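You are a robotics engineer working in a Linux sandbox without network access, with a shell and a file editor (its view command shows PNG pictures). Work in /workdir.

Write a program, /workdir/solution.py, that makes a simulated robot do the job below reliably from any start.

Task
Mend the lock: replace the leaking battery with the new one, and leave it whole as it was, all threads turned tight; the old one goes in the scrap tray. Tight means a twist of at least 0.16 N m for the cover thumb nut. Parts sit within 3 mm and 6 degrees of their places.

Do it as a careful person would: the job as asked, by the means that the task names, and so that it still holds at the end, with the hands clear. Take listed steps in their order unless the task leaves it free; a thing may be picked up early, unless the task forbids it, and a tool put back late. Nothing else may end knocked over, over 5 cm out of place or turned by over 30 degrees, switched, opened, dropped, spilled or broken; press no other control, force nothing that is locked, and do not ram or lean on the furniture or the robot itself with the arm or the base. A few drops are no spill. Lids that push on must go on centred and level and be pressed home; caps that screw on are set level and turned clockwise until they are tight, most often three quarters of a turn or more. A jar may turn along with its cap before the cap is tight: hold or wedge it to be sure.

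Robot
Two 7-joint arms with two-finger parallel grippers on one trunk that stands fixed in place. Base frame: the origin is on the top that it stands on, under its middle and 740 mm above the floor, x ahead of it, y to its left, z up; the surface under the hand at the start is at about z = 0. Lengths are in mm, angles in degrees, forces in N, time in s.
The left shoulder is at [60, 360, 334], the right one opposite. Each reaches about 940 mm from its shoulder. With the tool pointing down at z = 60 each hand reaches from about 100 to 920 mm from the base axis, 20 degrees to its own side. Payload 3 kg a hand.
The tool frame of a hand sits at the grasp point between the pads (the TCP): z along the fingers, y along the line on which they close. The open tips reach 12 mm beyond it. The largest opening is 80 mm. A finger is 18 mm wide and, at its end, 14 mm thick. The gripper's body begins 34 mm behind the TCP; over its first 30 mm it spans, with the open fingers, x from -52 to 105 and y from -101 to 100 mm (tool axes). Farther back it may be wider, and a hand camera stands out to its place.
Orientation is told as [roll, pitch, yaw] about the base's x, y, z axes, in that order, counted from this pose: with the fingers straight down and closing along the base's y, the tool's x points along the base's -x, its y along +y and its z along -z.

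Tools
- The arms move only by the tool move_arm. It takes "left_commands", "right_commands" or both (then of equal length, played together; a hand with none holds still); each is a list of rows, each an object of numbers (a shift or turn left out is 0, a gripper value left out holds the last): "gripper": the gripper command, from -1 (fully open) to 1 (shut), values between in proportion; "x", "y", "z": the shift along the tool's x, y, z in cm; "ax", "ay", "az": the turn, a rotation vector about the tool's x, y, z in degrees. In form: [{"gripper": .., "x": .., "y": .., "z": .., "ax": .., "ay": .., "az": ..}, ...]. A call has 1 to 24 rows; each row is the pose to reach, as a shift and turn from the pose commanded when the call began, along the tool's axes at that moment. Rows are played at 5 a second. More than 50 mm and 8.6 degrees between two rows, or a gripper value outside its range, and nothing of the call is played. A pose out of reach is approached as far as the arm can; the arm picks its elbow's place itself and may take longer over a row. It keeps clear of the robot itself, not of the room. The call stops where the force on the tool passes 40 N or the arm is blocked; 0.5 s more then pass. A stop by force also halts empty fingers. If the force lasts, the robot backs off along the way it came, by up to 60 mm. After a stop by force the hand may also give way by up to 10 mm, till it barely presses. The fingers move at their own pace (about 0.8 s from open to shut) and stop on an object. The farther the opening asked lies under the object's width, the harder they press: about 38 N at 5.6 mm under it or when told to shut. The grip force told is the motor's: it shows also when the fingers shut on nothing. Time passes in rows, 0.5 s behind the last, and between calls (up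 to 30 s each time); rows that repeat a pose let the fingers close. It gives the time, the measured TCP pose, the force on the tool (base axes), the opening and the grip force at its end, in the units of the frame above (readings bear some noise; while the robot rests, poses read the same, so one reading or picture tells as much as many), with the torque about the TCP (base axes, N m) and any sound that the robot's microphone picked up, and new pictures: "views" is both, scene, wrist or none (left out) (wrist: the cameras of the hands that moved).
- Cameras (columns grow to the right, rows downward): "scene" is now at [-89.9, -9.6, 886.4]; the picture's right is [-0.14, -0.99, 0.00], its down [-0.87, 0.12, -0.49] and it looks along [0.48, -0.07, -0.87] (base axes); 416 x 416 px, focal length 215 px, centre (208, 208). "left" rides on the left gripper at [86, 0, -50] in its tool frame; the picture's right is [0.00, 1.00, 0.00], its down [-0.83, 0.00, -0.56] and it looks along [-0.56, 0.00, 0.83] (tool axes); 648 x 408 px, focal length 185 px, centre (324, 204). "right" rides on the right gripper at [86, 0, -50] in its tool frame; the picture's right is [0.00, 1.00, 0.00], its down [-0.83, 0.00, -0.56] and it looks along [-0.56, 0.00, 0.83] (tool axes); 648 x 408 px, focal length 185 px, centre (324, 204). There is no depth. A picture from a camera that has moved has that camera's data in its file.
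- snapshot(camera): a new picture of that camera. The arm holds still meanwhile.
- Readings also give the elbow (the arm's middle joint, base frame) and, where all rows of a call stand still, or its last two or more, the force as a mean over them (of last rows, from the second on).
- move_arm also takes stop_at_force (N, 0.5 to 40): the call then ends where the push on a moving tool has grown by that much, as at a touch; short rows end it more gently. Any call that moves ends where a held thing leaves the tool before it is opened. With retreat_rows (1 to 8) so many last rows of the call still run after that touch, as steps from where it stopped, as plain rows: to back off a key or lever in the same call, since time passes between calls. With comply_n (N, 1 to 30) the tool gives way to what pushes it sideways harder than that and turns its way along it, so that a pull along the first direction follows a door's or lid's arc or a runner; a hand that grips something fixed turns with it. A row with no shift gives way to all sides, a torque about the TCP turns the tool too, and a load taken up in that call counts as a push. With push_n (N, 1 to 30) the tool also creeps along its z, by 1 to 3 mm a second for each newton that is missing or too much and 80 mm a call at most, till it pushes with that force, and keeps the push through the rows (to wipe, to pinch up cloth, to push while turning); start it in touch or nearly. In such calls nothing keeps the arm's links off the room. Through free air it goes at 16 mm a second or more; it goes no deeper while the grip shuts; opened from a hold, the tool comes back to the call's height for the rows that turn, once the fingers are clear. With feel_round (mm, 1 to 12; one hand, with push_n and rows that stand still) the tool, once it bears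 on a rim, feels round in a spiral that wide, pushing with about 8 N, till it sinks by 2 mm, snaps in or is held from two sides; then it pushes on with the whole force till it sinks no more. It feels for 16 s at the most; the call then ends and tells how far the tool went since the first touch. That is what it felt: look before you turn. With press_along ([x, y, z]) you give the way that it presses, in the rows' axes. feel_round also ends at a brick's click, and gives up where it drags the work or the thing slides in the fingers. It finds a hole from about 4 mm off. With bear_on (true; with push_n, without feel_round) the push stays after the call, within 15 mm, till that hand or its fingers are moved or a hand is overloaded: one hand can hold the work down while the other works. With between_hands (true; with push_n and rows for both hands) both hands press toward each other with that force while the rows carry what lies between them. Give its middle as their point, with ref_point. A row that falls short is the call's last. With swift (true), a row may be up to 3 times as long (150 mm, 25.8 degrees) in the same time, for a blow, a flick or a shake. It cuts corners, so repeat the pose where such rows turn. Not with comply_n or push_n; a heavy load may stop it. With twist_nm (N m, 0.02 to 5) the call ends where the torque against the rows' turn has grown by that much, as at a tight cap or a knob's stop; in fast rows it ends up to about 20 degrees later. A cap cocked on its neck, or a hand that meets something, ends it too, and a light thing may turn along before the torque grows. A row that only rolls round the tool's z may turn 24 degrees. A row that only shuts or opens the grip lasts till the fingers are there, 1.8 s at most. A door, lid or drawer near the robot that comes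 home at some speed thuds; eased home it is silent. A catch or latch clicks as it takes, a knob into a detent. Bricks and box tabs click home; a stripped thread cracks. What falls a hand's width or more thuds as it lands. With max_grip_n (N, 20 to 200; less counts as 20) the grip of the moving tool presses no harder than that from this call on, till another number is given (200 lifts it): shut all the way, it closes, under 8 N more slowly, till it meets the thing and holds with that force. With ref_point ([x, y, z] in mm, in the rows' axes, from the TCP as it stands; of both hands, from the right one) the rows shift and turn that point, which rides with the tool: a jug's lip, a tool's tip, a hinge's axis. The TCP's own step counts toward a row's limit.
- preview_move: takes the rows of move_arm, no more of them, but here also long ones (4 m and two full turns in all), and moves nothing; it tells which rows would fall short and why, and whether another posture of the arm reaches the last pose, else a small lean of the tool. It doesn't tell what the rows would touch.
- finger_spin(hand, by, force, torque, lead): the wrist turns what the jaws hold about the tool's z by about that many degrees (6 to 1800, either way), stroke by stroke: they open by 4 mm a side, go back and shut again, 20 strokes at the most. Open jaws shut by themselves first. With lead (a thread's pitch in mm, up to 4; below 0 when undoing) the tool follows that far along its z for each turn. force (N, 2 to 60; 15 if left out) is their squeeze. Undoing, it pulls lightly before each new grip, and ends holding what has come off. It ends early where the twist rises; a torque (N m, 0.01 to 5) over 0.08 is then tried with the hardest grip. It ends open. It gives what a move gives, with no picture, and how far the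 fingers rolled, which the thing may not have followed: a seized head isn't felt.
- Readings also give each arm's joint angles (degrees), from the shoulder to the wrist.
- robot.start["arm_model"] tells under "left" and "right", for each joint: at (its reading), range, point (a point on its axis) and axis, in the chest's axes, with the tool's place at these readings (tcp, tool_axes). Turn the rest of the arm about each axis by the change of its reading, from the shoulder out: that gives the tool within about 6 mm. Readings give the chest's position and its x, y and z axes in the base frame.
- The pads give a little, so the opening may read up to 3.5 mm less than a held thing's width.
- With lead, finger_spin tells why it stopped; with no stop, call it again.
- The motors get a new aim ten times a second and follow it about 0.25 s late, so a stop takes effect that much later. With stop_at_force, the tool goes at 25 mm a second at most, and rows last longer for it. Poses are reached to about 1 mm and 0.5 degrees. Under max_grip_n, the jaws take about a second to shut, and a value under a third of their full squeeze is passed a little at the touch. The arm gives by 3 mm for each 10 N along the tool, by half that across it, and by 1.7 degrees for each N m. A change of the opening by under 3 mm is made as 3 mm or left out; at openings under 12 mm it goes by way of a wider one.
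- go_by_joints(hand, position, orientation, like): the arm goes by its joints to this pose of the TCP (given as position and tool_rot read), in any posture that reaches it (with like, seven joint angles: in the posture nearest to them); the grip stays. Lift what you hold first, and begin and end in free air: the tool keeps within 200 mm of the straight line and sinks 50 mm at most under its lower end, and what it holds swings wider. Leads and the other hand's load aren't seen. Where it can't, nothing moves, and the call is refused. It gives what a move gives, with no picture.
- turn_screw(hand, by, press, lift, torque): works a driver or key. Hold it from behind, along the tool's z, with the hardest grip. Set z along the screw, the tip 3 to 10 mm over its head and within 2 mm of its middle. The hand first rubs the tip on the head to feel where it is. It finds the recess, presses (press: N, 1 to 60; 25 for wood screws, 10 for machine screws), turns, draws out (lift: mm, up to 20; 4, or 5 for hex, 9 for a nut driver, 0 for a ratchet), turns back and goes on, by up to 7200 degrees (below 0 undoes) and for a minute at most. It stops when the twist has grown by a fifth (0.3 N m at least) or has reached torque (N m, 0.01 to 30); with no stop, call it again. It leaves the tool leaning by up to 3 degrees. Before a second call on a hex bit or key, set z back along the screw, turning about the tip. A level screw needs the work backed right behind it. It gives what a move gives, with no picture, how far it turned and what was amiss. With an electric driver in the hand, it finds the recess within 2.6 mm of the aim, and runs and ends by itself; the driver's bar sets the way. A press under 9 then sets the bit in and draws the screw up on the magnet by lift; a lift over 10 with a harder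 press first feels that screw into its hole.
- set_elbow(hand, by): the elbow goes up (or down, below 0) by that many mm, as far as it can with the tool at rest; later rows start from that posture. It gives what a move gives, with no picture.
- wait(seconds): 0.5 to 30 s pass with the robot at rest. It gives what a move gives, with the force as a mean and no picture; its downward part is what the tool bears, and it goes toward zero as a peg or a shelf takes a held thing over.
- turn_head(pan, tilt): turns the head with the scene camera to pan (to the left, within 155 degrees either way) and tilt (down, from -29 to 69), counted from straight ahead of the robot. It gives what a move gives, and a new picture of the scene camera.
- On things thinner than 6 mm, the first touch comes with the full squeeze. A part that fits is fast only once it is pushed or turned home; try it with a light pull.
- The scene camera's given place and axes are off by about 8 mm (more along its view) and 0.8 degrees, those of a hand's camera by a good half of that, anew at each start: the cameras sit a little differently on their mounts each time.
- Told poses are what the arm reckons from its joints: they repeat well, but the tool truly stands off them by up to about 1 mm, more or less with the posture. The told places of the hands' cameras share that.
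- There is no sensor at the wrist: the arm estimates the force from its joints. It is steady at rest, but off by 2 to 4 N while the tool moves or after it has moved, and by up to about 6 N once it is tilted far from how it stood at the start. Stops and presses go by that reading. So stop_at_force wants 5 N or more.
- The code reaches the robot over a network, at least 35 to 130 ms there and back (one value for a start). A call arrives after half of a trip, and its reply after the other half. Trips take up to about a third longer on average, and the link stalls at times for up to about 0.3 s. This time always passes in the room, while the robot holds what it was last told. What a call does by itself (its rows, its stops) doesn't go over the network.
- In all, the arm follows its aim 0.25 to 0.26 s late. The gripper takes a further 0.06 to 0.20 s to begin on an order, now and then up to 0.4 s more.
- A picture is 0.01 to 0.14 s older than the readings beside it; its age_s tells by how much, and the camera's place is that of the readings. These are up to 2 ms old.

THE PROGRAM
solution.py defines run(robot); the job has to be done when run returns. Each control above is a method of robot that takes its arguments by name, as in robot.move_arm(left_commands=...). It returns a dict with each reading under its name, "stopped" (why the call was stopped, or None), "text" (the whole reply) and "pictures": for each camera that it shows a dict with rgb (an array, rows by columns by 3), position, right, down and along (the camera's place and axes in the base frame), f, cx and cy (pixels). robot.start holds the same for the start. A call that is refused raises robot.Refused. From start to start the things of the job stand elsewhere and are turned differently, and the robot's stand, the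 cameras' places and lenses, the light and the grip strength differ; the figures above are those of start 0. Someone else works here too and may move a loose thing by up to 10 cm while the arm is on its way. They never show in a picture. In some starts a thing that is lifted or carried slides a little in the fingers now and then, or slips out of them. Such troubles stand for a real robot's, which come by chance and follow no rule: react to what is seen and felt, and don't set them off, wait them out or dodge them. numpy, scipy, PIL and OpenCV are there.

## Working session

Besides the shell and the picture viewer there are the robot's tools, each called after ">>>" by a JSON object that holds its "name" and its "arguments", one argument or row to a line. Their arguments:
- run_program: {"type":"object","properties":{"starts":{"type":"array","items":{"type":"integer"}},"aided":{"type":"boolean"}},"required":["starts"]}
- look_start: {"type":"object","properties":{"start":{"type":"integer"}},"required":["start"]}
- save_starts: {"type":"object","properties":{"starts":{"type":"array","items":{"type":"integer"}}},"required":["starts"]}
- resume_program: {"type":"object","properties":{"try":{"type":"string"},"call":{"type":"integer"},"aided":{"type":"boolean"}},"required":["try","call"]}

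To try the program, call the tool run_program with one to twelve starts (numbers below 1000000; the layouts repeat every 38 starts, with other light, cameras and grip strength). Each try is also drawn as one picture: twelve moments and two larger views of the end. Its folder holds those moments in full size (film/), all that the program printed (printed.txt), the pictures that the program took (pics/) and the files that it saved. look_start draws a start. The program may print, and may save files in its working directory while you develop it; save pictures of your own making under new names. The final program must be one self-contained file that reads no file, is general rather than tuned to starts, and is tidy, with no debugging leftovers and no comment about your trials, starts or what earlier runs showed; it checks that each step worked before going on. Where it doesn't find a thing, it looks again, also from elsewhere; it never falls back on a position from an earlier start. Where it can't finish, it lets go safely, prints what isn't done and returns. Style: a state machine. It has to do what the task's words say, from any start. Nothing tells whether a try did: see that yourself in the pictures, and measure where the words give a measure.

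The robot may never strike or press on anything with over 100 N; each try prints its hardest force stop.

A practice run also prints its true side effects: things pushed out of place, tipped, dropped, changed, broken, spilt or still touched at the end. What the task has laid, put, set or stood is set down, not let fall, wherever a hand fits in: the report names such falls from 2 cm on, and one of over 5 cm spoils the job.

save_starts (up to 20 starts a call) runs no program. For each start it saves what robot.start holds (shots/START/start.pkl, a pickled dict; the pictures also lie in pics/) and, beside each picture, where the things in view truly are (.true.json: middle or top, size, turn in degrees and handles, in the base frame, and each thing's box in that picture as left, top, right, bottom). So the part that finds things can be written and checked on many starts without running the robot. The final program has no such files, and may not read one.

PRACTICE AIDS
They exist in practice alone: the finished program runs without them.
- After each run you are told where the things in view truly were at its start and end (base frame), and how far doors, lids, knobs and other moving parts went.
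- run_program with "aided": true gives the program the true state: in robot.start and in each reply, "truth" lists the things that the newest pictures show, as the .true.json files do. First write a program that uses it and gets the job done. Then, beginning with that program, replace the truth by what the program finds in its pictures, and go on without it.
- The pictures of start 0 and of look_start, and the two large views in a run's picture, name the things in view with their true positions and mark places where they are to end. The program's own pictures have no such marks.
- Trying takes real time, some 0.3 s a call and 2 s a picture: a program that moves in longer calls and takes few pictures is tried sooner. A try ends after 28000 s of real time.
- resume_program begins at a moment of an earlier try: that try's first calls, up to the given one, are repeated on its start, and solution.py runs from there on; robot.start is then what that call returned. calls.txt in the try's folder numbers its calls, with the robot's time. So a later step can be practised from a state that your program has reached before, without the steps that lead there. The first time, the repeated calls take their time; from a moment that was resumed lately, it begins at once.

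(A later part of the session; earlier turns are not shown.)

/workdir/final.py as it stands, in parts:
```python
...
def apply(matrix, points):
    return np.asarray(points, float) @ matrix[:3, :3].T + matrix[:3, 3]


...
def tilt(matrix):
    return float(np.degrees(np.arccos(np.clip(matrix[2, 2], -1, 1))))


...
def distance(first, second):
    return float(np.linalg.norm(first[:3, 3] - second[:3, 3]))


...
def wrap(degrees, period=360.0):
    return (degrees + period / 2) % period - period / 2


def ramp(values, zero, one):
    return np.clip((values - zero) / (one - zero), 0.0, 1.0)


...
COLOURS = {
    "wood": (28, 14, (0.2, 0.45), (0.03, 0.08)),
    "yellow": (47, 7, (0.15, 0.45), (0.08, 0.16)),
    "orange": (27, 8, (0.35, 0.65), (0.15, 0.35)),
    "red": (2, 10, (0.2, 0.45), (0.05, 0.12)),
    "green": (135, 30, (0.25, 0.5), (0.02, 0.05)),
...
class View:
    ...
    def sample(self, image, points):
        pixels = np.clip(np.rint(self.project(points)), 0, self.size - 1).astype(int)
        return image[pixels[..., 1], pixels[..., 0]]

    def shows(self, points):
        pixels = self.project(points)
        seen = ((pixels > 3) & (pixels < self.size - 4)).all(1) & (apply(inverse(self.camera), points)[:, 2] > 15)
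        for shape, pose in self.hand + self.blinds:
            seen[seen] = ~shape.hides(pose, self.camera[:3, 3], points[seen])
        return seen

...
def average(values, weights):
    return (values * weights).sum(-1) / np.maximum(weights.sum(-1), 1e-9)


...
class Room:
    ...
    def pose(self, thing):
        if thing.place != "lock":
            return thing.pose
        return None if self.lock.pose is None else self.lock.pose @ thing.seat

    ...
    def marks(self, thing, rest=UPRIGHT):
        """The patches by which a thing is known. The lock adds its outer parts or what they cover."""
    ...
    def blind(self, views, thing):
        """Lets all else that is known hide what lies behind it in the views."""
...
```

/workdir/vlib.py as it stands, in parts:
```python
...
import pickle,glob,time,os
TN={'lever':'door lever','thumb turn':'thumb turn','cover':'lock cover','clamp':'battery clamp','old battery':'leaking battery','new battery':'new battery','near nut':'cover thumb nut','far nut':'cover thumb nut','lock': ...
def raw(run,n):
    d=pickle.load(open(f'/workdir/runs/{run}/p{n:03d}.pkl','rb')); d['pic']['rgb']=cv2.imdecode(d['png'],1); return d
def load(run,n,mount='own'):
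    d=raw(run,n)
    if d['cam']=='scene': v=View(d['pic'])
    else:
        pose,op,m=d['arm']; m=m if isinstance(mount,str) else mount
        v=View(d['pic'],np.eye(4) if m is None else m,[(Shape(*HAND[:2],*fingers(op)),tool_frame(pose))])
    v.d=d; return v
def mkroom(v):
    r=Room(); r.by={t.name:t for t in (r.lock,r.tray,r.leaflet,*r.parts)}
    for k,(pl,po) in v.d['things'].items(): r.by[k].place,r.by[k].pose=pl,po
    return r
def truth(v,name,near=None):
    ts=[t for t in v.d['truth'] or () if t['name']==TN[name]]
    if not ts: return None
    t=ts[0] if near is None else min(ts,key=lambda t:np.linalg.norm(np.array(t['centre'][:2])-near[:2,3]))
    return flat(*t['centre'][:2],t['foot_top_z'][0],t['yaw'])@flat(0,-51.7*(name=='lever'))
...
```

View /workdir/v/a.png

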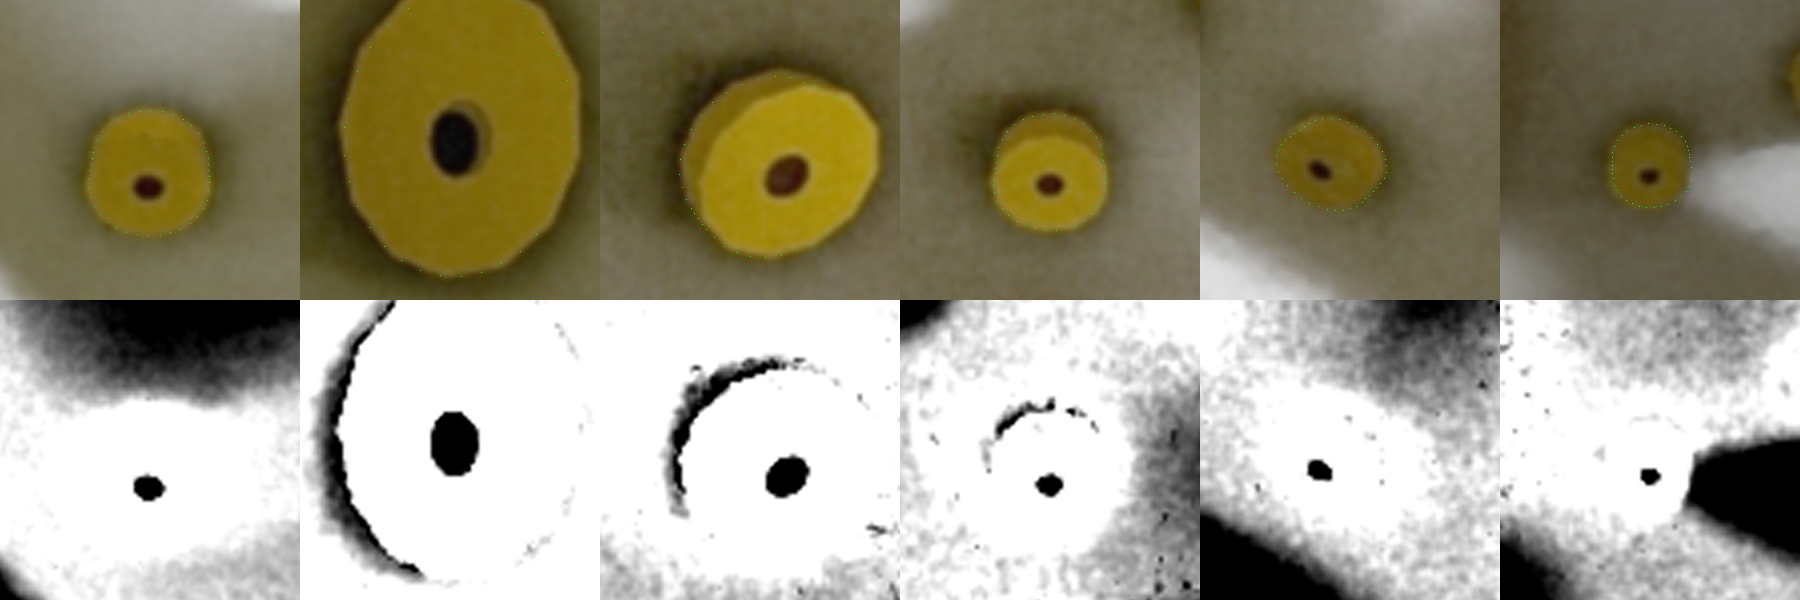

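```bash
cd /workdir && cat > q8.py <<'E'
from vlib import *
from multiprocessing import Pool
def one(run):
    out=[]
    for f in sorted(glob.glob(f'runs/{run}/p*.pkl')):
        n=int(f[-7:-4]); d=raw(run,n)
        if d['cam']=='scene' or d['arm'][2] is None or not d['truth']: continue
        v=load(run,n); r=mkroom(v)
        for th in (r.tray,*r.parts):
            P=r.pose(th)
            if P is None or th is r.old or th.place not in('table','lock','hand') or distance(v.camera,P)>300: continue
            T=truth(v,th.name,P)
            if T is None or distance(T,P)>4 or tilt(P)>3: continue
            r.blind([v],th); m=r.marks(th)[0]; pts=apply(P,m.points); seen=v.shows(pts)
            if seen[:25].mean()<.7: continue
            out.append((run,n,th.name,th.place,distance(v.camera,P),seen,np.array([v.sample(a,pts) for a in (v.hue,v.saturation,v.value)])))
    return out
runs=[os.path.basename(p) for p in glob.glob('runs/030*')+glob.glob('runs/021*')+glob.glob('runs/019*')]
pickle.dump(sum(Pool(2).map(one,runs,1),[]),open('col.pkl','wb'))
E
time python3 q8.py; cat > q9.py <<'E'
from vlib import *
D=pickle.load(open('col.pkl','rb'))
def sc(c,d):
    h,s,v=d[6]; seen=d[5]; m=ramp(s,*c[2])*ramp(v,*c[3])*ramp(np.abs(wrap(h-c[0])),c[1]+5,c[1])
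    return average(m[:25],seen[:25])-average(np.minimum(m[25:41],m[41:]),seen[25:41])
Q=(0,.3,1,3,10,50)
def rep(names,cs):
    ds=[d for d in D if d[2] in names]; print(names,len(ds))
    for k,nm in enumerate('hsv'): print('  top',nm,np.percentile([np.median(wrap(d[6][k][:25][d[5][:25]]-cs[0][0])+cs[0][0] if k==0 else d[6][k][:25][d[5][:25]]) for d in ds],(0,1,10,50,90,99,100)).round(2))
    print('  ring s',np.percentile([np.median(np.minimum(d[6][1][25:41],d[6][1][41:])) for d in ds],(50,90,99,100)).round(2))
    for c in cs: print('  ',c,np.percentile([sc(c,d) for d in ds],Q).round(2))
if __name__=='__main__':
  rep(('far nut','near nut'),[COLOURS['yellow'],(47,7,(.15,.85),(.08,.16)),(47,7,(.2,.8),(.08,.16)),(47,7,(.3,.8),(.08,.16)),(47,7,(.3,.8),(.05,.25)),(47,9,(.3,.8),(.05,.25))])
  rep(('clamp',),[COLOURS['orange'],(27,8,(.3,.85),(.1,.3)),(27,8,(.4,.85),(.1,.3))])
  rep(('thumb turn',),[COLOURS['red'],(2,10,(.2,.7),(.05,.12))])
  rep(('scrap tray',),[COLOURS['red']])
  rep(('new battery',),[COLOURS['blue'],(215,15,(.15,.45),(.05,.15))])
  rep(('lever',),[COLOURS['black'],(0,180,(-1,0),(.5,.05))])
  rep(('cover',),[COLOURS['black'],(0,180,(-1,0),(.5,.05))])
E
python3 q9.py
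```

```text
('far nut', 'near nut') 1340
  top h [31.35 42.15 44.04 44.98 45.81 46.48 98.46]
  top s [0.16 0.42 0.85 0.9  0.93 0.94 0.95]
  top v [0.07 0.29 0.41 0.56 0.76 1.51 1.89]
  ring s [0.04 0.29 0.46 0.68]
   (47, 7, (0.15, 0.45), (0.08, 0.16)) [-0.08  0.02  0.05  0.41  0.58  0.82]
   (47, 7, (0.15, 0.85), (0.08, 0.16)) [0.02 0.09 0.33 0.5  0.65 0.79]
   (47, 7, (0.2, 0.8), (0.08, 0.16)) [0.02 0.09 0.33 0.52 0.66 0.8 ]
   (47, 7, (0.3, 0.8), (0.08, 0.16)) [0.01 0.09 0.26 0.58 0.67 0.81]
   (47, 7, (0.3, 0.8), (0.05, 0.25)) [0.01 0.08 0.26 0.59 0.68 0.81]
   (47, 9, (0.3, 0.8), (0.05, 0.25)) [0.01 0.08 0.27 0.6  0.68 0.81]
('clamp',) 275
  top h [24.94 25.24 27.56 29.45 31.11 31.88 32.13]
  top s [0.69 0.8  0.88 0.92 0.94 0.95 0.96]
  top v [0.24 0.34 0.4  0.56 1.08 1.23 1.38]
  ring s [0.4  0.8  0.83 0.83]
   (27, 8, (0.35, 0.65), (0.15, 0.35)) [0.2  0.38 0.45 0.5  0.64 0.84]
   (27, 8, (0.3, 0.85), (0.1, 0.3)) [0.3  0.4  0.45 0.52 0.59 0.83]
   (27, 8, (0.4, 0.85), (0.1, 0.3)) [0.31 0.4  0.45 0.52 0.59 0.82]
('thumb turn',) 626
  top h [-2.13  1.47  3.62  5.96  8.52 14.31 16.43]
  top s [0.02 0.68 0.82 0.9  0.93 0.94 0.95]
  top v [0.22 0.25 0.29 0.48 0.93 1.11 1.2 ]
  ring s [0.07 0.35 0.47 0.56]
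   (2, 10, (0.2, 0.45), (0.05, 0.12)) [0.4  0.41 0.52 0.62 0.78 0.99]
   (2, 10, (0.2, 0.7), (0.05, 0.12)) [0.4  0.41 0.51 0.62 0.77 0.96]
('scrap tray',) 112
  top h [0.04 0.43 1.43 3.51 5.75 7.22 8.09]
  top s [0.73 0.75 0.84 0.91 0.93 0.95 0.95]
  top v [0.19 0.22 0.31 0.48 0.73 0.89 0.92]
  ring s [0.02 0.1  0.32 0.37]
   (2, 10, (0.2, 0.45), (0.05, 0.12)) [0.67 0.67 0.68 0.69 0.76 0.93]
('new battery',) 318
  top h [212.7  213.03 213.7  214.99 218.51 221.38 224.01]
  top s [0.53 0.63 0.8  0.9  0.93 0.94 0.94]
  top v [0.21 0.25 0.32 0.52 1.   1.1  1.44]
  ring s [0.12 0.37 0.53 0.65]
   (215, 15, (0.25, 0.55), (0.1, 0.25)) [0.66 0.66 0.69 0.76 0.81 0.91]
   (215, 15, (0.15, 0.45), (0.05, 0.15)) [0.5  0.62 0.7  0.77 0.85 0.94]
('lever',) 402
  top h [-163.61 -160.86 -148.17   74.02  124.9   151.67  157.18]
  top s [0.12 0.13 0.19 0.3  0.41 0.49 0.58]
  top v [0.03 0.04 0.04 0.06 0.11 0.24 0.43]
  ring s [0.03 0.19 0.29 0.37]
   (0, 180, (-1, 0), (0.3, 0.14)) [-0.16 -0.03  0.1   0.3   0.43  0.76]
   (0, 180, (-1, 0), (0.5, 0.05)) [0.02 0.05 0.14 0.24 0.36 0.69]
('cover',) 736
  top h [-173.62 -158.33   14.78   58.32   96.35  144.26  168.86]
  top s [0.07 0.11 0.19 0.31 0.51 0.59 0.64]
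  top v [0.03 0.03 0.04 0.05 0.11 0.18 0.47]
  ring s [0.09 0.19 0.38 0.54]
   (0, 180, (-1, 0), (0.3, 0.14)) [0.   0.08 0.24 0.4  0.6  0.92]
   (0, 180, (-1, 0), (0.5, 0.05)) [0.03 0.11 0.28 0.38 0.47 0.72]
real	2m28.082s
user	3m32.373s
sys	0m4.970s
```

```bash
cd /workdir; ls; wc -l src/*.py; cat mk.sh; cat src/a_geometry.py src/b_things.py
```

```text
col.pkl
e1.py
ed.py
final.py
grid.py
hl.py
jl.py
k_t.py
kin0.py
lg.sh
mk.sh
mkres.py
mont.py
old
pics
pr.sh
q1.py
q2.py
q3.py
q4.py
q5.py
q6.py
q7.out
q7.py
q8.py
q9.py
runs
shots
solution.py
src
start0
t.py
t2.py
t3.py
t4.py
tab.py
topng.py
v
v_leaf.py
v_top.py
vlib.py
  171 src/a_geometry.py
  129 src/b_things.py
  248 src/c_vision.py
  215 src/d_arm.py
  321 src/e_room.py
  541 src/f_job.py
   28 src/x_e1.py
   18 src/x_e2.py
    1 src/x_layouts.py
   71 src/x_log.py
   11 src/x_res.py
    4 src/x_stop.py
   28 src/x_top.py
 1786 total
#!/bin/bash
cd /workdir; cat src/[a-f]_*.py > final.py
if [ "$1" = final ]; then cp final.py solution.py; else cat final.py src/x_log.py $1 > solution.py; fi
python3 -m pyflakes final.py 2>/dev/null; python3 -c "import solution"; wc -l final.py
"""Replaces the leaking battery of a key-card door lock.

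The left arm takes the lock apart (lever, thumb turn, two thumb nuts, cover, clamp, battery) and
builds it up again in the reverse order; the right arm helps where the left cannot reach. Things
are found by fitting their outlines to the pictures. The job is a state machine (class Job) that
moves one part at a time and checks each move. Lengths are in mm, angles in degrees, forces in N.
"""
import itertools
import re
from collections import Counter
from dataclasses import dataclass
from enum import Enum
from functools import lru_cache

import cv2
import numpy as np
from scipy.optimize import least_squares
from scipy.spatial.transform import Rotation

UP = np.array([0.0, 0.0, 1.0])
DOWN = np.diag([-1.0, 1.0, -1.0])
UPRIGHT = np.eye(4)


class Trouble(Exception):
    """A step went wrong and has to be tried again."""


class Stuck(Exception):
    """A step went wrong too often."""


# ---------------------------------------------------------------- geometry
# A frame is a 4 x 4 matrix. A tool pose is [x, y, z, roll, pitch, yaw], the yaw not wrapped.

def turn(roll=0.0, pitch=0.0, yaw=0.0):
    return Rotation.from_euler("xyz", [roll, pitch, yaw], degrees=True).as_matrix()


def frame(position=(0, 0, 0), rotation=np.eye(3)):
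    matrix = np.eye(4)
    matrix[:3, :3], matrix[:3, 3] = rotation, position
    return matrix


def flat(x=0.0, y=0.0, z=0.0, yaw=0.0):
    return frame((x, y, z), turn(yaw=yaw))


def twist(six):
    return frame(six[:3], Rotation.from_rotvec(six[3:], degrees=True).as_matrix())


def apply(matrix, points):
    return np.asarray(points, float) @ matrix[:3, :3].T + matrix[:3, 3]


def inverse(matrix):
    return frame(-matrix[:3, :3].T @ matrix[:3, 3], matrix[:3, :3].T)


def heading(matrix):
    return float(np.degrees(np.arctan2(matrix[1, 0], matrix[0, 0])))


def tilt(matrix):
    return float(np.degrees(np.arccos(np.clip(matrix[2, 2], -1, 1))))


def levelled(matrix):
    return flat(*matrix[:2, 3], 0, heading(matrix))


def distance(first, second):
    return float(np.linalg.norm(first[:3, 3] - second[:3, 3]))


def angle(first, second):
    return float(np.degrees(Rotation.from_matrix(first[:3, :3].T @ second[:3, :3]).magnitude()))


def wrap(degrees, period=360.0):
    return (degrees + period / 2) % period - period / 2


def ramp(values, zero, one):
    return np.clip((values - zero) / (one - zero), 0.0, 1.0)


def lattice(*axes):
    return np.stack(np.meshgrid(*axes, indexing="ij"), -1).reshape(-1, len(axes)).astype(float)


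def tool_frame(pose):
    return frame(pose[:3], turn(*pose[3:]) @ DOWN)


def tool_pose(matrix):
    angles = Rotation.from_matrix(matrix[:3, :3] @ DOWN).as_euler("xyz", degrees=True)
    return np.r_[matrix[:3, 3], angles]


def shifted(pose, z=0.0, yaw=0.0):
    return pose + np.array([0, 0, z, 0, 0, yaw])


def backed(pose, length):
    return np.r_[apply(tool_frame(pose), [0, 0, -length]), pose[3:]]


def box(length, width, foot, top, x=0.0, y=0.0):
    return np.array([[1, 1], [-1, 1], [-1, -1], [1, -1]]) * [length / 2, width / 2] + [x, y], foot, top


def rounded(length, width, radius, foot, top):
    angles = np.radians(lattice(range(0, 360, 90), (0, 45, 90)).sum(1))
    middles = box(length - 2 * radius, width - 2 * radius, foot, top)[0].repeat(3, 0)
    return middles + radius * np.c_[np.cos(angles), np.sin(angles)], foot, top


def cylinder(radius, foot, top, x=0.0, y=0.0):
    angles = np.radians(np.arange(0, 360, 22.5))
    return np.c_[x + radius * np.cos(angles), y + radius * np.sin(angles)], foot, top


class Shape:
    """A union of upright convex prisms (outline, foot, top), with points along their edges and filling them."""

    def __init__(self, *prisms):
        self.prisms, self.corners, self.planes, samples = prisms, [], [], []
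        for outline, foot, top in prisms:
            low, high = (np.c_[outline, np.full(len(outline), z)] for z in (foot, top))
            along = np.roll(low, -1, 0) - low
            out = np.cross(along, UP) / np.linalg.norm(along, axis=1)[:, None]
            self.corners.append(np.r_[low, high])
            self.planes.append((np.r_[out, [UP, -UP]], np.r_[(out * low).sum(1), top, -foot]))
            for i in range(len(outline)):
                edges = [(high[i], along[i], UP, out[i] if top > foot else -UP, out[i] + UP * (top > foot))]
                if top > foot:
                    edges += [(low[i], along[i], -UP, out[i], out[i] - UP),
                              (low[i], high[i] - low[i], out[i], out[i - 1], out[i] + out[i - 1])]
                for start, way, face, other, outward in edges:
                    length = np.linalg.norm(way)
                    count = int(np.clip(length / 2, 2, 50))
                    samples += [(start + way * (k + 0.5) / count, way / length, face, other, outward)
                                for k in range(count)]
        self.points, self.tangents, self.faces, self.others, self.outward = np.transpose(samples, (1, 0, 2))
        self.low, self.high = self.points.min(0), self.points.max(0)
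        self.filling = np.vstack([lattice(*(np.linspace(low, high, int((high - low) / step) + 2) for low, high, step
                                            in zip(corners.min(0), corners.max(0), (18, 18, 1000))))
                                  for corners in self.corners])

    def rested(self, rotation):
        """The frame in which this shape, turned so, lies on the table."""
        return frame((0, 0, -min((self.points @ rotation[2]).min(), 0)), rotation)

    def placed(self, x, z):
        return Shape(*((outline + [x, 0], foot + z, top + z) for outline, foot, top in self.prisms))

    def hides(self, pose, eye, points):
        """Tells for each point whether this shape stands between it and the eye."""
        back = inverse(pose)
        eye = apply(back, eye)
        rays = apply(back, points) - eye
        hidden = np.zeros(len(points), bool)
        for normals, offsets in self.planes:
            rates = rays @ normals.T + 1e-9
            crossings = (offsets - 0.3 - normals @ eye) / rates
            enter = np.where(rates < 0, crossings, 0.0).max(1)
            hidden |= enter < np.where(rates > 0, crossings, 1.0).min(1).clip(max=1.0)
        return hidden


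# ---------------------------------------------------------------- the things of the job
# The lock's x runs from its battery end to its thumb turn end, its y along the lever, its z up from
# the table. A part has the same axes and its origin in its foot.

# Hue, its spread, and the ramps (from 0 to 1) of saturation and of value, the lit table being white.
COLOURS = {
    "wood": (28, 14, (0.2, 0.45), (0.03, 0.08)),
    "yellow": (47, 7, (0.15, 0.45), (0.08, 0.16)),
    "orange": (27, 8, (0.35, 0.65), (0.15, 0.35)),
    "red": (2, 10, (0.2, 0.45), (0.05, 0.12)),
    "green": (135, 30, (0.25, 0.5), (0.02, 0.05)),
    "blue": (215, 15, (0.25, 0.55), (0.1, 0.25)),
    "grey": (0, 180, (0.55, 0.4), (0.8, 0.62)),
    "black": (0, 180, (-1, 0), (0.3, 0.14)),
}


@dataclass(eq=False)
class Thing:
    name: str
    shape: Shape
    looks: list                 # (shape, colour): the outlines to go by; no colour is any edge
    period: float = 180.0       # the turn after which it is the same again
    place: str = "astray"       # astray (to be found), table, loose (toppled or elsewhere), lock, tray or hand
    pose: np.ndarray = None
    rests: tuple = (UPRIGHT,)   # the frames in which it can lie; a quarter turn of pitch brings it nearer upright
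    guises: tuple = (UPRIGHT,)  # those of them that differ in outline

    def rest(self, pose):
        """The way of lying that is nearest to a frame."""
        return min(self.rests, key=lambda rest: tilt(pose @ inverse(rest)))

    def lay(self, pose):
        """Enters it as lying on the table at about a frame."""
        rest = self.rest(pose)
        self.pose, self.place = levelled(pose @ inverse(rest)) @ rest, "table" if rest is UPRIGHT else "loose"


@dataclass(eq=False)
class Part(Thing):
    seat: np.ndarray = None     # its frame in the lock
    grip: np.ndarray = None     # the tool's frame in the part
    width: float = 0.0          # between the fingers
    opening: float = 0.0        # of the fingers while they pass it
    lead_in: float = 0.0        # how far over its seat it meets its pins, spindle or brackets
    fastening: str = None       # snap or thread
    fast: bool = False          # it was felt to go home

    def side_grip(self, rest, pitch, yaw=0.0):
        """The tool's frame in the part, and the width there, to take its last prism as it lies toppled.

        After a quarter turn the fingertips still about clear the table.
        """
        x, y, z = apply(rest, self.shape.corners[-1]).T
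        tool = [min(x.mean(), x.max() - 12 * (pitch != 0)), 0, max(z.mean(), z.max() - 16, 16.5), 0, pitch, yaw]
        return inverse(rest) @ tool_frame(tool), np.ptp(y)


def make_part(name, prisms, colour, seat, grip, width, opening, lead_in, sides=(), **more):
    """Sides are the yaws of the faces on which the part may land."""
    shape = Shape(*prisms)
    aside, over = ([shape.rested(turn(pitch=pitch) @ turn(yaw=yaw)) for yaw in sides] for pitch in (-90, 180))
    guises = [rest for rest, yaw in zip(aside, sides) if yaw < more.get("period", 180)] + over[:len(prisms) > 1]
    more = {"looks": [(shape, colour)], "place": "lock", **more,
            "rests": (UPRIGHT, *aside, *over), "guises": (UPRIGHT, *guises)}
    return Part(name, shape, seat=flat(seat[0], 0, seat[1]), grip=tool_frame([0, 0, grip[0], 0, 0, grip[1]]),
                width=width, opening=opening, lead_in=lead_in, **more)


BLOCK = Shape(box(299.5, 109.5, 0, 36))
BLOCK_TOP = Shape(box(299.5, 109.5, 36, 36))
WORKS = Shape(box(262, 49, 36, 41), box(110, 36, 41, 48, -48), box(56, 36, 41, 50, 70),
              box(24, 24, 41, 60, 26), box(8, 8, 60, 96, 26), box(6, 6, 50, 86, 70),
              *(box(9, 9, 41, 86, x) for x in (-116, 116)), *(box(5, 5, 41, 68, -22.5, y) for y in (-20, 20)))
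CIRCUIT = Shape(box(57, 41, 42, 43.6, 76))
COVER = [box(270, 58.3, 0, 36)]
WINDOW = Shape(box(70, 36, 36, 36, -55))
LEVER = [box(18.5, 124.4, 30, 42, 0, 52.4), box(18, 8.5, 2.2, 30, 0, 109.5), box(21.8, 21.8, 1.6, 30)]
KNOB = [box(12.6, 29.8, 1.4, 21.5)]
KNOB_FACES = (frame((0, 0, 1.4), DOWN), 1), (flat(z=21.5), -1)      # the one with the socket, and the top
BATTERY = [box(104.5, 29.8, 0.8, 16.3)]
LABEL = lattice(np.arange(-42, -13, 1), np.arange(-5, 6, 1), [17])
BATTERY_TOP = Shape(box(104.5, 29.8, 16.3, 16.3))
NUT = [cylinder(12.1, 3.5, 14.3)]
THREAD_TURNS, THREAD_LENGTH = 6, 6.0
TRAY = Shape(box(150, 100, 0, 4), *(box(150, 3, 4, 30, 0, y) for y in (-48.5, 48.5)),
             *(box(3, 100, 4, 30, x) for x in (-73.5, 73.5)))
TRAY_OUTSIDE = Shape(rounded(150.4, 100.3, 10, 6, 28.7))
TRAY_FLOOR = 4.0
BOARD = Shape(cylinder(125, 0, 8))
PAGE = Shape(box(420, 315, 0, 0))
PAGE_REST = frame((0, -8, 132), turn(roll=56))
LEAFLET = Shape(*(box(500, 220 - 20 * k, 0, 30 * k + 30, 0, 10 * k - 10) for k in range(9)))
PILLARS = Shape(cylinder(45, 0, 500), *(cylinder(75, 0, 400, 60, y) for y in (-360, 360)))
HAND = [box(44, 204, -50, -34), box(64, 208, -110, -50, -3), box(26, 40, -92, -47, -41),
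        box(77, 36, -68, -49, 58.5), box(94, 36, -100, -68, 67), box(90, 90, -260, -110)]
SIGHT = np.linspace([0, 0, 6], [86, 0, -120], 10)
TUMBLE = (-32, 53)              # the tool's pitch when it takes a toppled part, and when it sets it down


def make_parts():
    """The lock's parts in the order in which they come off, and the new battery."""
    return [
        make_part("lever", LEVER, "black", (26, 74), (26, -90), 22.7, 38, 22, (0, 180), period=360, fastening="snap"),
        make_part("thumb turn", KNOB, "red", (70, 74), (15, -90), 12.5, 30, 12,
                  range(0, 360, 90), fastening="snap"),
        *(make_part(name, NUT, "yellow", (x, 73), (14, 0), 23.3, 36, 13, range(0, 360, 45), period=45,
                    fastening="thread") for name, x in (("far nut", 116), ("near nut", -116))),
        make_part("cover", COVER, None, (0, 37), (31, 0), 57.9, 74, 32, period=360,
                  looks=[(WINDOW, "black"), (Shape(*COVER), None)]),
        make_part("clamp", [box(17.8, 49.3, 0.5, 10.2)], "orange", (-22.5, 58), (13.8, 0), 49.3, 64, 11, (0, 180)),
        make_part("old battery", BATTERY, None, (-48, 41), (16, 0), 29.5, 44, 8, period=360,
                  looks=[(Shape(*BATTERY), "grey"), (BATTERY_TOP, None)]),
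        make_part("new battery", BATTERY, "blue", (-48, 41), (16, 0), 29.5, 44, 8, period=360, place="astray"),
    ]


def fingers(opening):
    """The open fingers in the tool's frame."""
    return [box(length, width, foot, top, 0, side * (opening + width) / 2) for side in (-1, 1)
            for length, width, foot, top in ((19, 14, -8, 12), (20, 26, -20, -8), (24, 44, -34, -20))]


@lru_cache
def hand_points(opening):
    """Points that fill the hand, and the camera's line of sight while it hovers."""
    return np.r_[Shape(*HAND, *fingers(opening)).filling, SIGHT]
```

```bash
cd /workdir; cat src/c_vision.py
```

```text
# ---------------------------------------------------------------- seeing

class View:
    """One picture, balanced so that the lit table is white. Blinds are (shape, frame) that hide things."""

    def __init__(self, picture, mount=np.eye(4), hand=()):
        axes = np.array([picture[name] for name in ("right", "down", "along")], float).T
        self.camera = frame(picture["position"], Rotation.from_matrix(axes).as_matrix()) @ mount
        self.focal, self.centre = picture["f"], np.array([picture["cx"], picture["cy"]]) - 0.5
        self.hand, self.blinds = list(hand), []
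        rgb = cv2.GaussianBlur(np.asarray(picture["rgb"], np.float32), (0, 0), 0.6) + 0.5
        self.size = np.array(rgb.shape[1::-1])
        pixels = rgb[:rgb.shape[0] * 2 // 3:3, ::3].reshape(-1, 3)
        paleness = pixels.min(1) / pixels.max(1)
        pale = pixels[paleness >= min(0.7, np.percentile(paleness, 80))]
        light = pale.sum(1)
        low, high = np.percentile(light, [60, 90])
        self.rgb = rgb / np.median(pale[(light >= low) & (light <= high)], 0).astype(np.float32)
        self.hue, self.saturation, self.value = cv2.split(cv2.cvtColor(self.rgb + 0.02, cv2.COLOR_RGB2HSV))
        self.brightness, self.masks = np.log(cv2.GaussianBlur(self.value, (0, 0), 1)), {}

    def mask(self, colour):
        """How well each pixel fits a named colour, from 0 to 1; "print" is fine detail of any colour."""
        if colour == "print" and colour not in self.masks:
            smooth = cv2.GaussianBlur(self.value, (0, 0), 2)
            self.masks[colour] = ramp(cv2.GaussianBlur(np.abs(self.value / smooth - 1), (0, 0), 2.5), 0.02, 0.08)
        if colour not in self.masks:
            hue, spread, saturation, value = COLOURS[colour]
            shade = ramp(self.saturation, *saturation) * ramp(self.value, *value)
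            self.masks[colour] = shade * ramp(np.abs(wrap(self.hue - hue)), spread + 5, spread)
        return self.masks[colour]

    def spread(self, colour, point, width):
        """A colour's mask, grown by what that width at that point measures in the picture."""
        size = int(np.clip(width * self.focal / np.linalg.norm(point - self.camera[:3, 3]), 5, 90))
        return cv2.dilate(self.mask(colour), np.ones((size, size)))

    def project(self, points, camera=None):
        back = inverse(self.camera if camera is None else camera)
        local = apply(back, np.reshape(points, (-1, 3))).reshape(np.shape(points))
        return local[..., :2] / np.maximum(local[..., 2:], 1.0) * self.focal + self.centre

    def sample(self, image, points):
        pixels = np.clip(np.rint(self.project(points)), 0, self.size - 1).astype(int)
        return image[pixels[..., 1], pixels[..., 0]]

    def shows(self, points):
        pixels = self.project(points)
        seen = ((pixels > 3) & (pixels < self.size - 4)).all(1) & (apply(inverse(self.camera), points)[:, 2] > 15)
        for shape, pose in self.hand + self.blinds:
            seen[seen] = ~shape.hides(pose, self.camera[:3, 3], points[seen])
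        return seen

    def outline(self, shape, pose):
        """The visible outline: which points of the shape are on it, their pixels and the outward normals there."""
        eye = self.camera[:3, 3]
        sight = apply(inverse(pose), eye) - shape.points
        rim = ((sight * shape.faces).sum(1) > 0) != ((sight * shape.others).sum(1) > 0)
        beyond = apply(pose, shape.points[rim] + 0.6 * shape.outward[rim])
        rim[rim] = self.shows(apply(pose, shape.points[rim])) & ~shape.hides(pose, eye, beyond)
        local = shape.points[rim]
        pixels = self.project(apply(pose, local))
        along = self.project(apply(pose, local + 0.1 * shape.tangents[rim])) - pixels
        inward = self.project(apply(pose, local - 0.1 * shape.outward[rim])) - pixels
        normals = along[:, ::-1] * [1, -1] / (np.linalg.norm(along, axis=1)[:, None] + 1e-9)
        return rim, pixels, normals * -np.sign((normals * inward).sum(1))[:, None]

    def offsets(self, pixels, normals, colour, reach):
        """How far along each normal the colour ends or, with no colour, any edge lies; NaN if nowhere."""
        if not len(pixels):
            return np.zeros(0)
        steps = np.arange(-reach - 2, reach + 2.01, 0.5)
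        image = self.mask(colour) if colour else self.rgb
        profile = 0
        for side in (-1, 0, 1):
            centres = pixels + side * normals[:, ::-1] * [1, -1]
            spots = (centres[:, None] + normals[:, None] * steps[:, None]).astype(np.float32)
            profile = profile + cv2.remap(image, spots, None, cv2.INTER_LINEAR, borderMode=cv2.BORDER_REPLICATE) / 3
        change = profile[:, 2:-4] - profile[:, 4:-2]
        if colour:
            strength = (profile[:, :-6] - profile[:, 6:] + change) / 2
        else:
            grey = change.mean(2, keepdims=True)
            strength = 4.5 * np.linalg.norm(2 * (change - grey) + grey, axis=2)
        steps = steps[3:-3]
        best = np.argmax((strength * np.exp(-0.5 * (steps / reach) ** 2))[:, 1:-1], 1) + 1
        before, peak, after = (strength[np.arange(len(best)), best + k] for k in (-1, 0, 1))
        between = 0.25 * (before - after) / np.minimum(before - 2 * peak + after, -1e-6)
        return np.where(peak > 0.2, steps[best] + np.clip(between, -0.5, 0.5), np.nan)


def fit(views, rounds, pose, doubt, axes=None, mount_doubt=(0,) * 6):
    """Fits a frame, and with mount_doubt the camera's mount, to outlines; returns it and the mount's change.

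    A round is (reach in pixels, looks). The doubts tell how far it may be off along and about
    three axes; 0 holds that one.
    """
    axes = frame(pose[:3, 3]) if axes is None else axes
    spread = np.r_[doubt, mount_doubt].astype(float)
    cameras, free = [view.camera for view in views], spread > 0

    def unpack(values):
        change = np.zeros(12)
        change[free] = values * spread[free]
        return axes @ twist(change[:6]) @ inverse(axes) @ pose, twist(change[6:])

    def misfit(values, found, scale):
        placed, mount = unpack(values)
        gaps = np.concatenate([((view.project(apply(placed, local), camera @ mount) - pixels) * normals).sum(1) - off
                               for view, camera, local, pixels, normals, off in found])
        return np.r_[np.sign(gaps) * scale * np.sqrt(np.log1p((gaps / scale) ** 2)), values]

    values = np.zeros(free.sum())
    for reach, looks in rounds:
        found = []
        for (view, camera), (shape, colour) in itertools.product(zip(views, cameras), looks):
            rim, pixels, normals = view.outline(shape, unpack(values)[0])
            off = view.offsets(pixels, normals, colour, reach)
            found.append((view, camera, *(each[np.isfinite(off)] for each in (shape.points[rim], pixels, normals, off))))
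        values = least_squares(misfit, values, args=(found, reach / 4), method="lm", xtol=1e-3, max_nfev=200).x
        for view, camera in zip(views, cameras):
            view.camera = camera @ unpack(values)[1]
    return unpack(values)


def agreement(views, looks, pose):
    """The share of the visible outlines that lies on edges of the pictures; sides and ends count alike."""
    hits, ends = [], []
    for view, (shape, _) in itertools.product(views, looks):
        rim, pixels, normals = view.outline(shape, pose)
        hits += list(np.abs(view.offsets(pixels, normals, None, 3)) < 1.1)
        ends += list(np.abs(shape.tangents[rim, 0]) < 0.7)
    hits, ends, share = np.array(hits, bool), np.array(ends, bool), sum(hits) / max(len(hits), 12)
    return np.sqrt(np.prod([(hits[group].sum() + 4 * share) / (group.sum() + 4) for group in (ends, ~ends)]))


def rounds_for(looks, reaches):
    """Rounds that close in, by colour where there is one, and end on the edges."""
    coloured, plain = [look for look in looks if look[1]], [(shape, None) for shape, _ in looks]
    return [(reach, coloured or plain) for reach in reaches] + [(2, plain), (1.5, plain)]


def refine(views, looks, pose, doubt, reaches=(8, 4, 2), axes=None):
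    """Fits a frame by colour and by edges alone; returns the better of the two."""
    plain = [(shape, None) for shape, _ in looks]
    poses = [fit(views, rounds, pose, doubt, axes)[0]
             for rounds in (rounds_for(looks, reaches), [(reach, plain) for reach in (4, 2, 1.5)])]
    return max(poses, key=lambda pose: agreement(views, looks, pose))


def hollow(view, face):
    """Above 0 if the face across a frame's z is dark in its middle, below if not; larger the better it is seen."""
    sight = apply(inverse(face), view.camera[:3, 3])
    middle, flanks = (apply(face, lattice(np.linspace(-2, 2, 5), spots, [0])) for spots in ((-1, 0, 1), (-9, -7, 7, 9)))
    dark = 1 - np.sort(view.sample(view.value, middle))[:6].mean() / np.sort(view.sample(view.value, flanks))[:8].mean()
    return max(sight[2] / np.linalg.norm(sight) - 0.08, 0) * (dark - 0.15) * view.shows(middle).all()


def average(values, weights):
    return (values * weights).sum(-1) / np.maximum(weights.sum(-1), 1e-9)


class Patch:
    """The top of a prism as it rests, known by its colour. Its points: the top, rings around top and foot."""

    def __init__(self, corners, colour, rest):
        square = lattice(np.linspace(-1, 1, 5), np.linspace(-1, 1, 5), [1])
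        corners, self.colour = apply(rest, corners), colour
        middle, half = (corners.max(0) + corners.min(0)) / 2, np.ptp(corners, axis=0) / 2
        ring = square[np.abs(square[:, :2]).max(1) == 1] * (half * [1.08, 1.08, 1] + [5, 5, 0])
        self.points = apply(inverse(rest), middle + np.r_[square * half * [0.8, 0.8, 1], ring, ring * [1, 1, -1]])
        self.top = self.points[:25]

    def score(self, view, points, seen):
        """How much more the top shows the colour than what is around it."""
        top, high, low = np.split(view.sample(view.mask(self.colour), points), [25, 41], -1)
        return average(top, seen[:25]) - average(np.minimum(high, low), seen[25:41])


class Crust:
    """The grey top of the leaking battery, known by its white label and the pale crust at the other end."""
    colour = "grey"
    points = top = lattice(np.linspace(-45, 45, 12), (-10, -6, 0, 6, 10), [16.3])

    def score(self, view, points, seen):
        """How far the brightness follows that pattern, beyond what chance gives."""
        (x, y, _), values, total = self.top.T, view.sample(view.brightness, points), 0
        pattern = np.exp(-np.minimum(((x + 20) / 26) ** 8 + (y / 3.5) ** 2, ((x - 28) / 14) ** 2 + (y / 8) ** 2))
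        for end in (seen & (x < 6), seen & (x > 6)):
            first, second = (each - average(each, end)[..., None] for each in (values, pattern))
            total += average(first * second, end) / np.sqrt(average(first ** 2, end) * average(second ** 2, end) + 1e-4)
        return (total / 2 - 0.2) * ramp(average(view.sample(view.mask(self.colour), points), seen), 0, 0.3)


def likeness(views, marks, poses):
    """For frames close to the first one: how well the marks that are visible show."""
    scores = []
    for mark, view in itertools.product(marks, views):
        points = mark.points @ poses[:, :3, :3].transpose(0, 2, 1) + poses[:, None, :3, 3]
        seen = view.shows(points[0])
        scores.append((mark.score(view, points, seen), seen[:len(mark.top)].mean()))
    return average(*map(np.transpose, zip(*scores)))


def climb(views, marks, pose, doubt):
    """Moves a frame by random steps that get smaller to where the marks show best; returns (score, frame)."""
    chance = np.random.default_rng(0)
    for size in (1, 1, 0.6, 0.6, 0.3, 0.3):
        steps = chance.normal(size=(150, 6)) * np.multiply(doubt, size) * (np.arange(150) > 0)[:, None]
        poses = np.repeat(pose[None], len(steps), 0)
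        poses[:, :3, :3] = Rotation.from_rotvec(steps[:, 3:], degrees=True).as_matrix() @ pose[:3, :3]
        poses[:, :3, 3] += steps[:, :3]
        scores = likeness(views, marks, poses)
        pose = poses[np.argmax(scores)]
    return scores.max(), pose


def search(views, marks, rests, area, yaws, count=3):
    """Tries a thing at all places of the area (x and y range) and at all yaws; returns the best (score, frame)."""
    best = []
    for rest in rests:
        top = apply(rest, marks[0].top)
        anchor, sides = top.mean(0), np.ptp(top[:, :2], axis=0)
        spots = lattice(*(np.arange(*span, np.clip(sides.min() / 5, 5, 14)) for span in area), [anchor[2]])
        seen = np.array([view.shows(spots) for view in views])
        near = np.array([view.sample(view.spread(marks[0].colour, spots.mean(0), sides.min()), spots) for view in views])
        turns = np.arange(*yaws, np.clip(900 / sides.max(), 6, 20))
        pairs = lattice(np.flatnonzero((seen & (near > 0.5)).any(0)), range(len(turns))).astype(int)
        rotations, scores = np.array([turn(yaw=yaw).T for yaw in turns]), np.zeros(len(pairs))
        for mark in marks:
            offsets, whole = (apply(rest, mark.points) - anchor) @ rotations, np.ones(len(mark.points), bool)
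            for batch in np.array_split(np.arange(len(pairs)), len(pairs) // 4000 + 1):
                rows, columns = pairs[batch].T
                for view, share in zip(views, seen / (seen.sum(0) + 0.3 * (len(views) - seen.sum(0)))):
                    scores[batch] += share[rows] * mark.score(view, spots[rows, None] + offsets[columns], whole)
            kept = np.argsort(-scores)[:6000]
            pairs, scores = pairs[kept], scores[kept]
        for _ in range(count):
            if not len(scores) or scores[0] < 0.1 * len(marks):
                break
            places, angles = spots[pairs[:, 0]], turns[pairs[:, 1]]
            best.append((scores[0] / len(marks), flat(*places[0], angles[0]) @ frame(-anchor) @ rest))
            kept = np.linalg.norm(places - places[0], axis=1) > sides.max() / 2
            kept |= np.abs(wrap(angles - angles[0], yaws[1] - yaws[0])) > 50
            pairs, scores = pairs[kept], scores[kept]
    return sorted(best, key=lambda pair: -pair[0])
```

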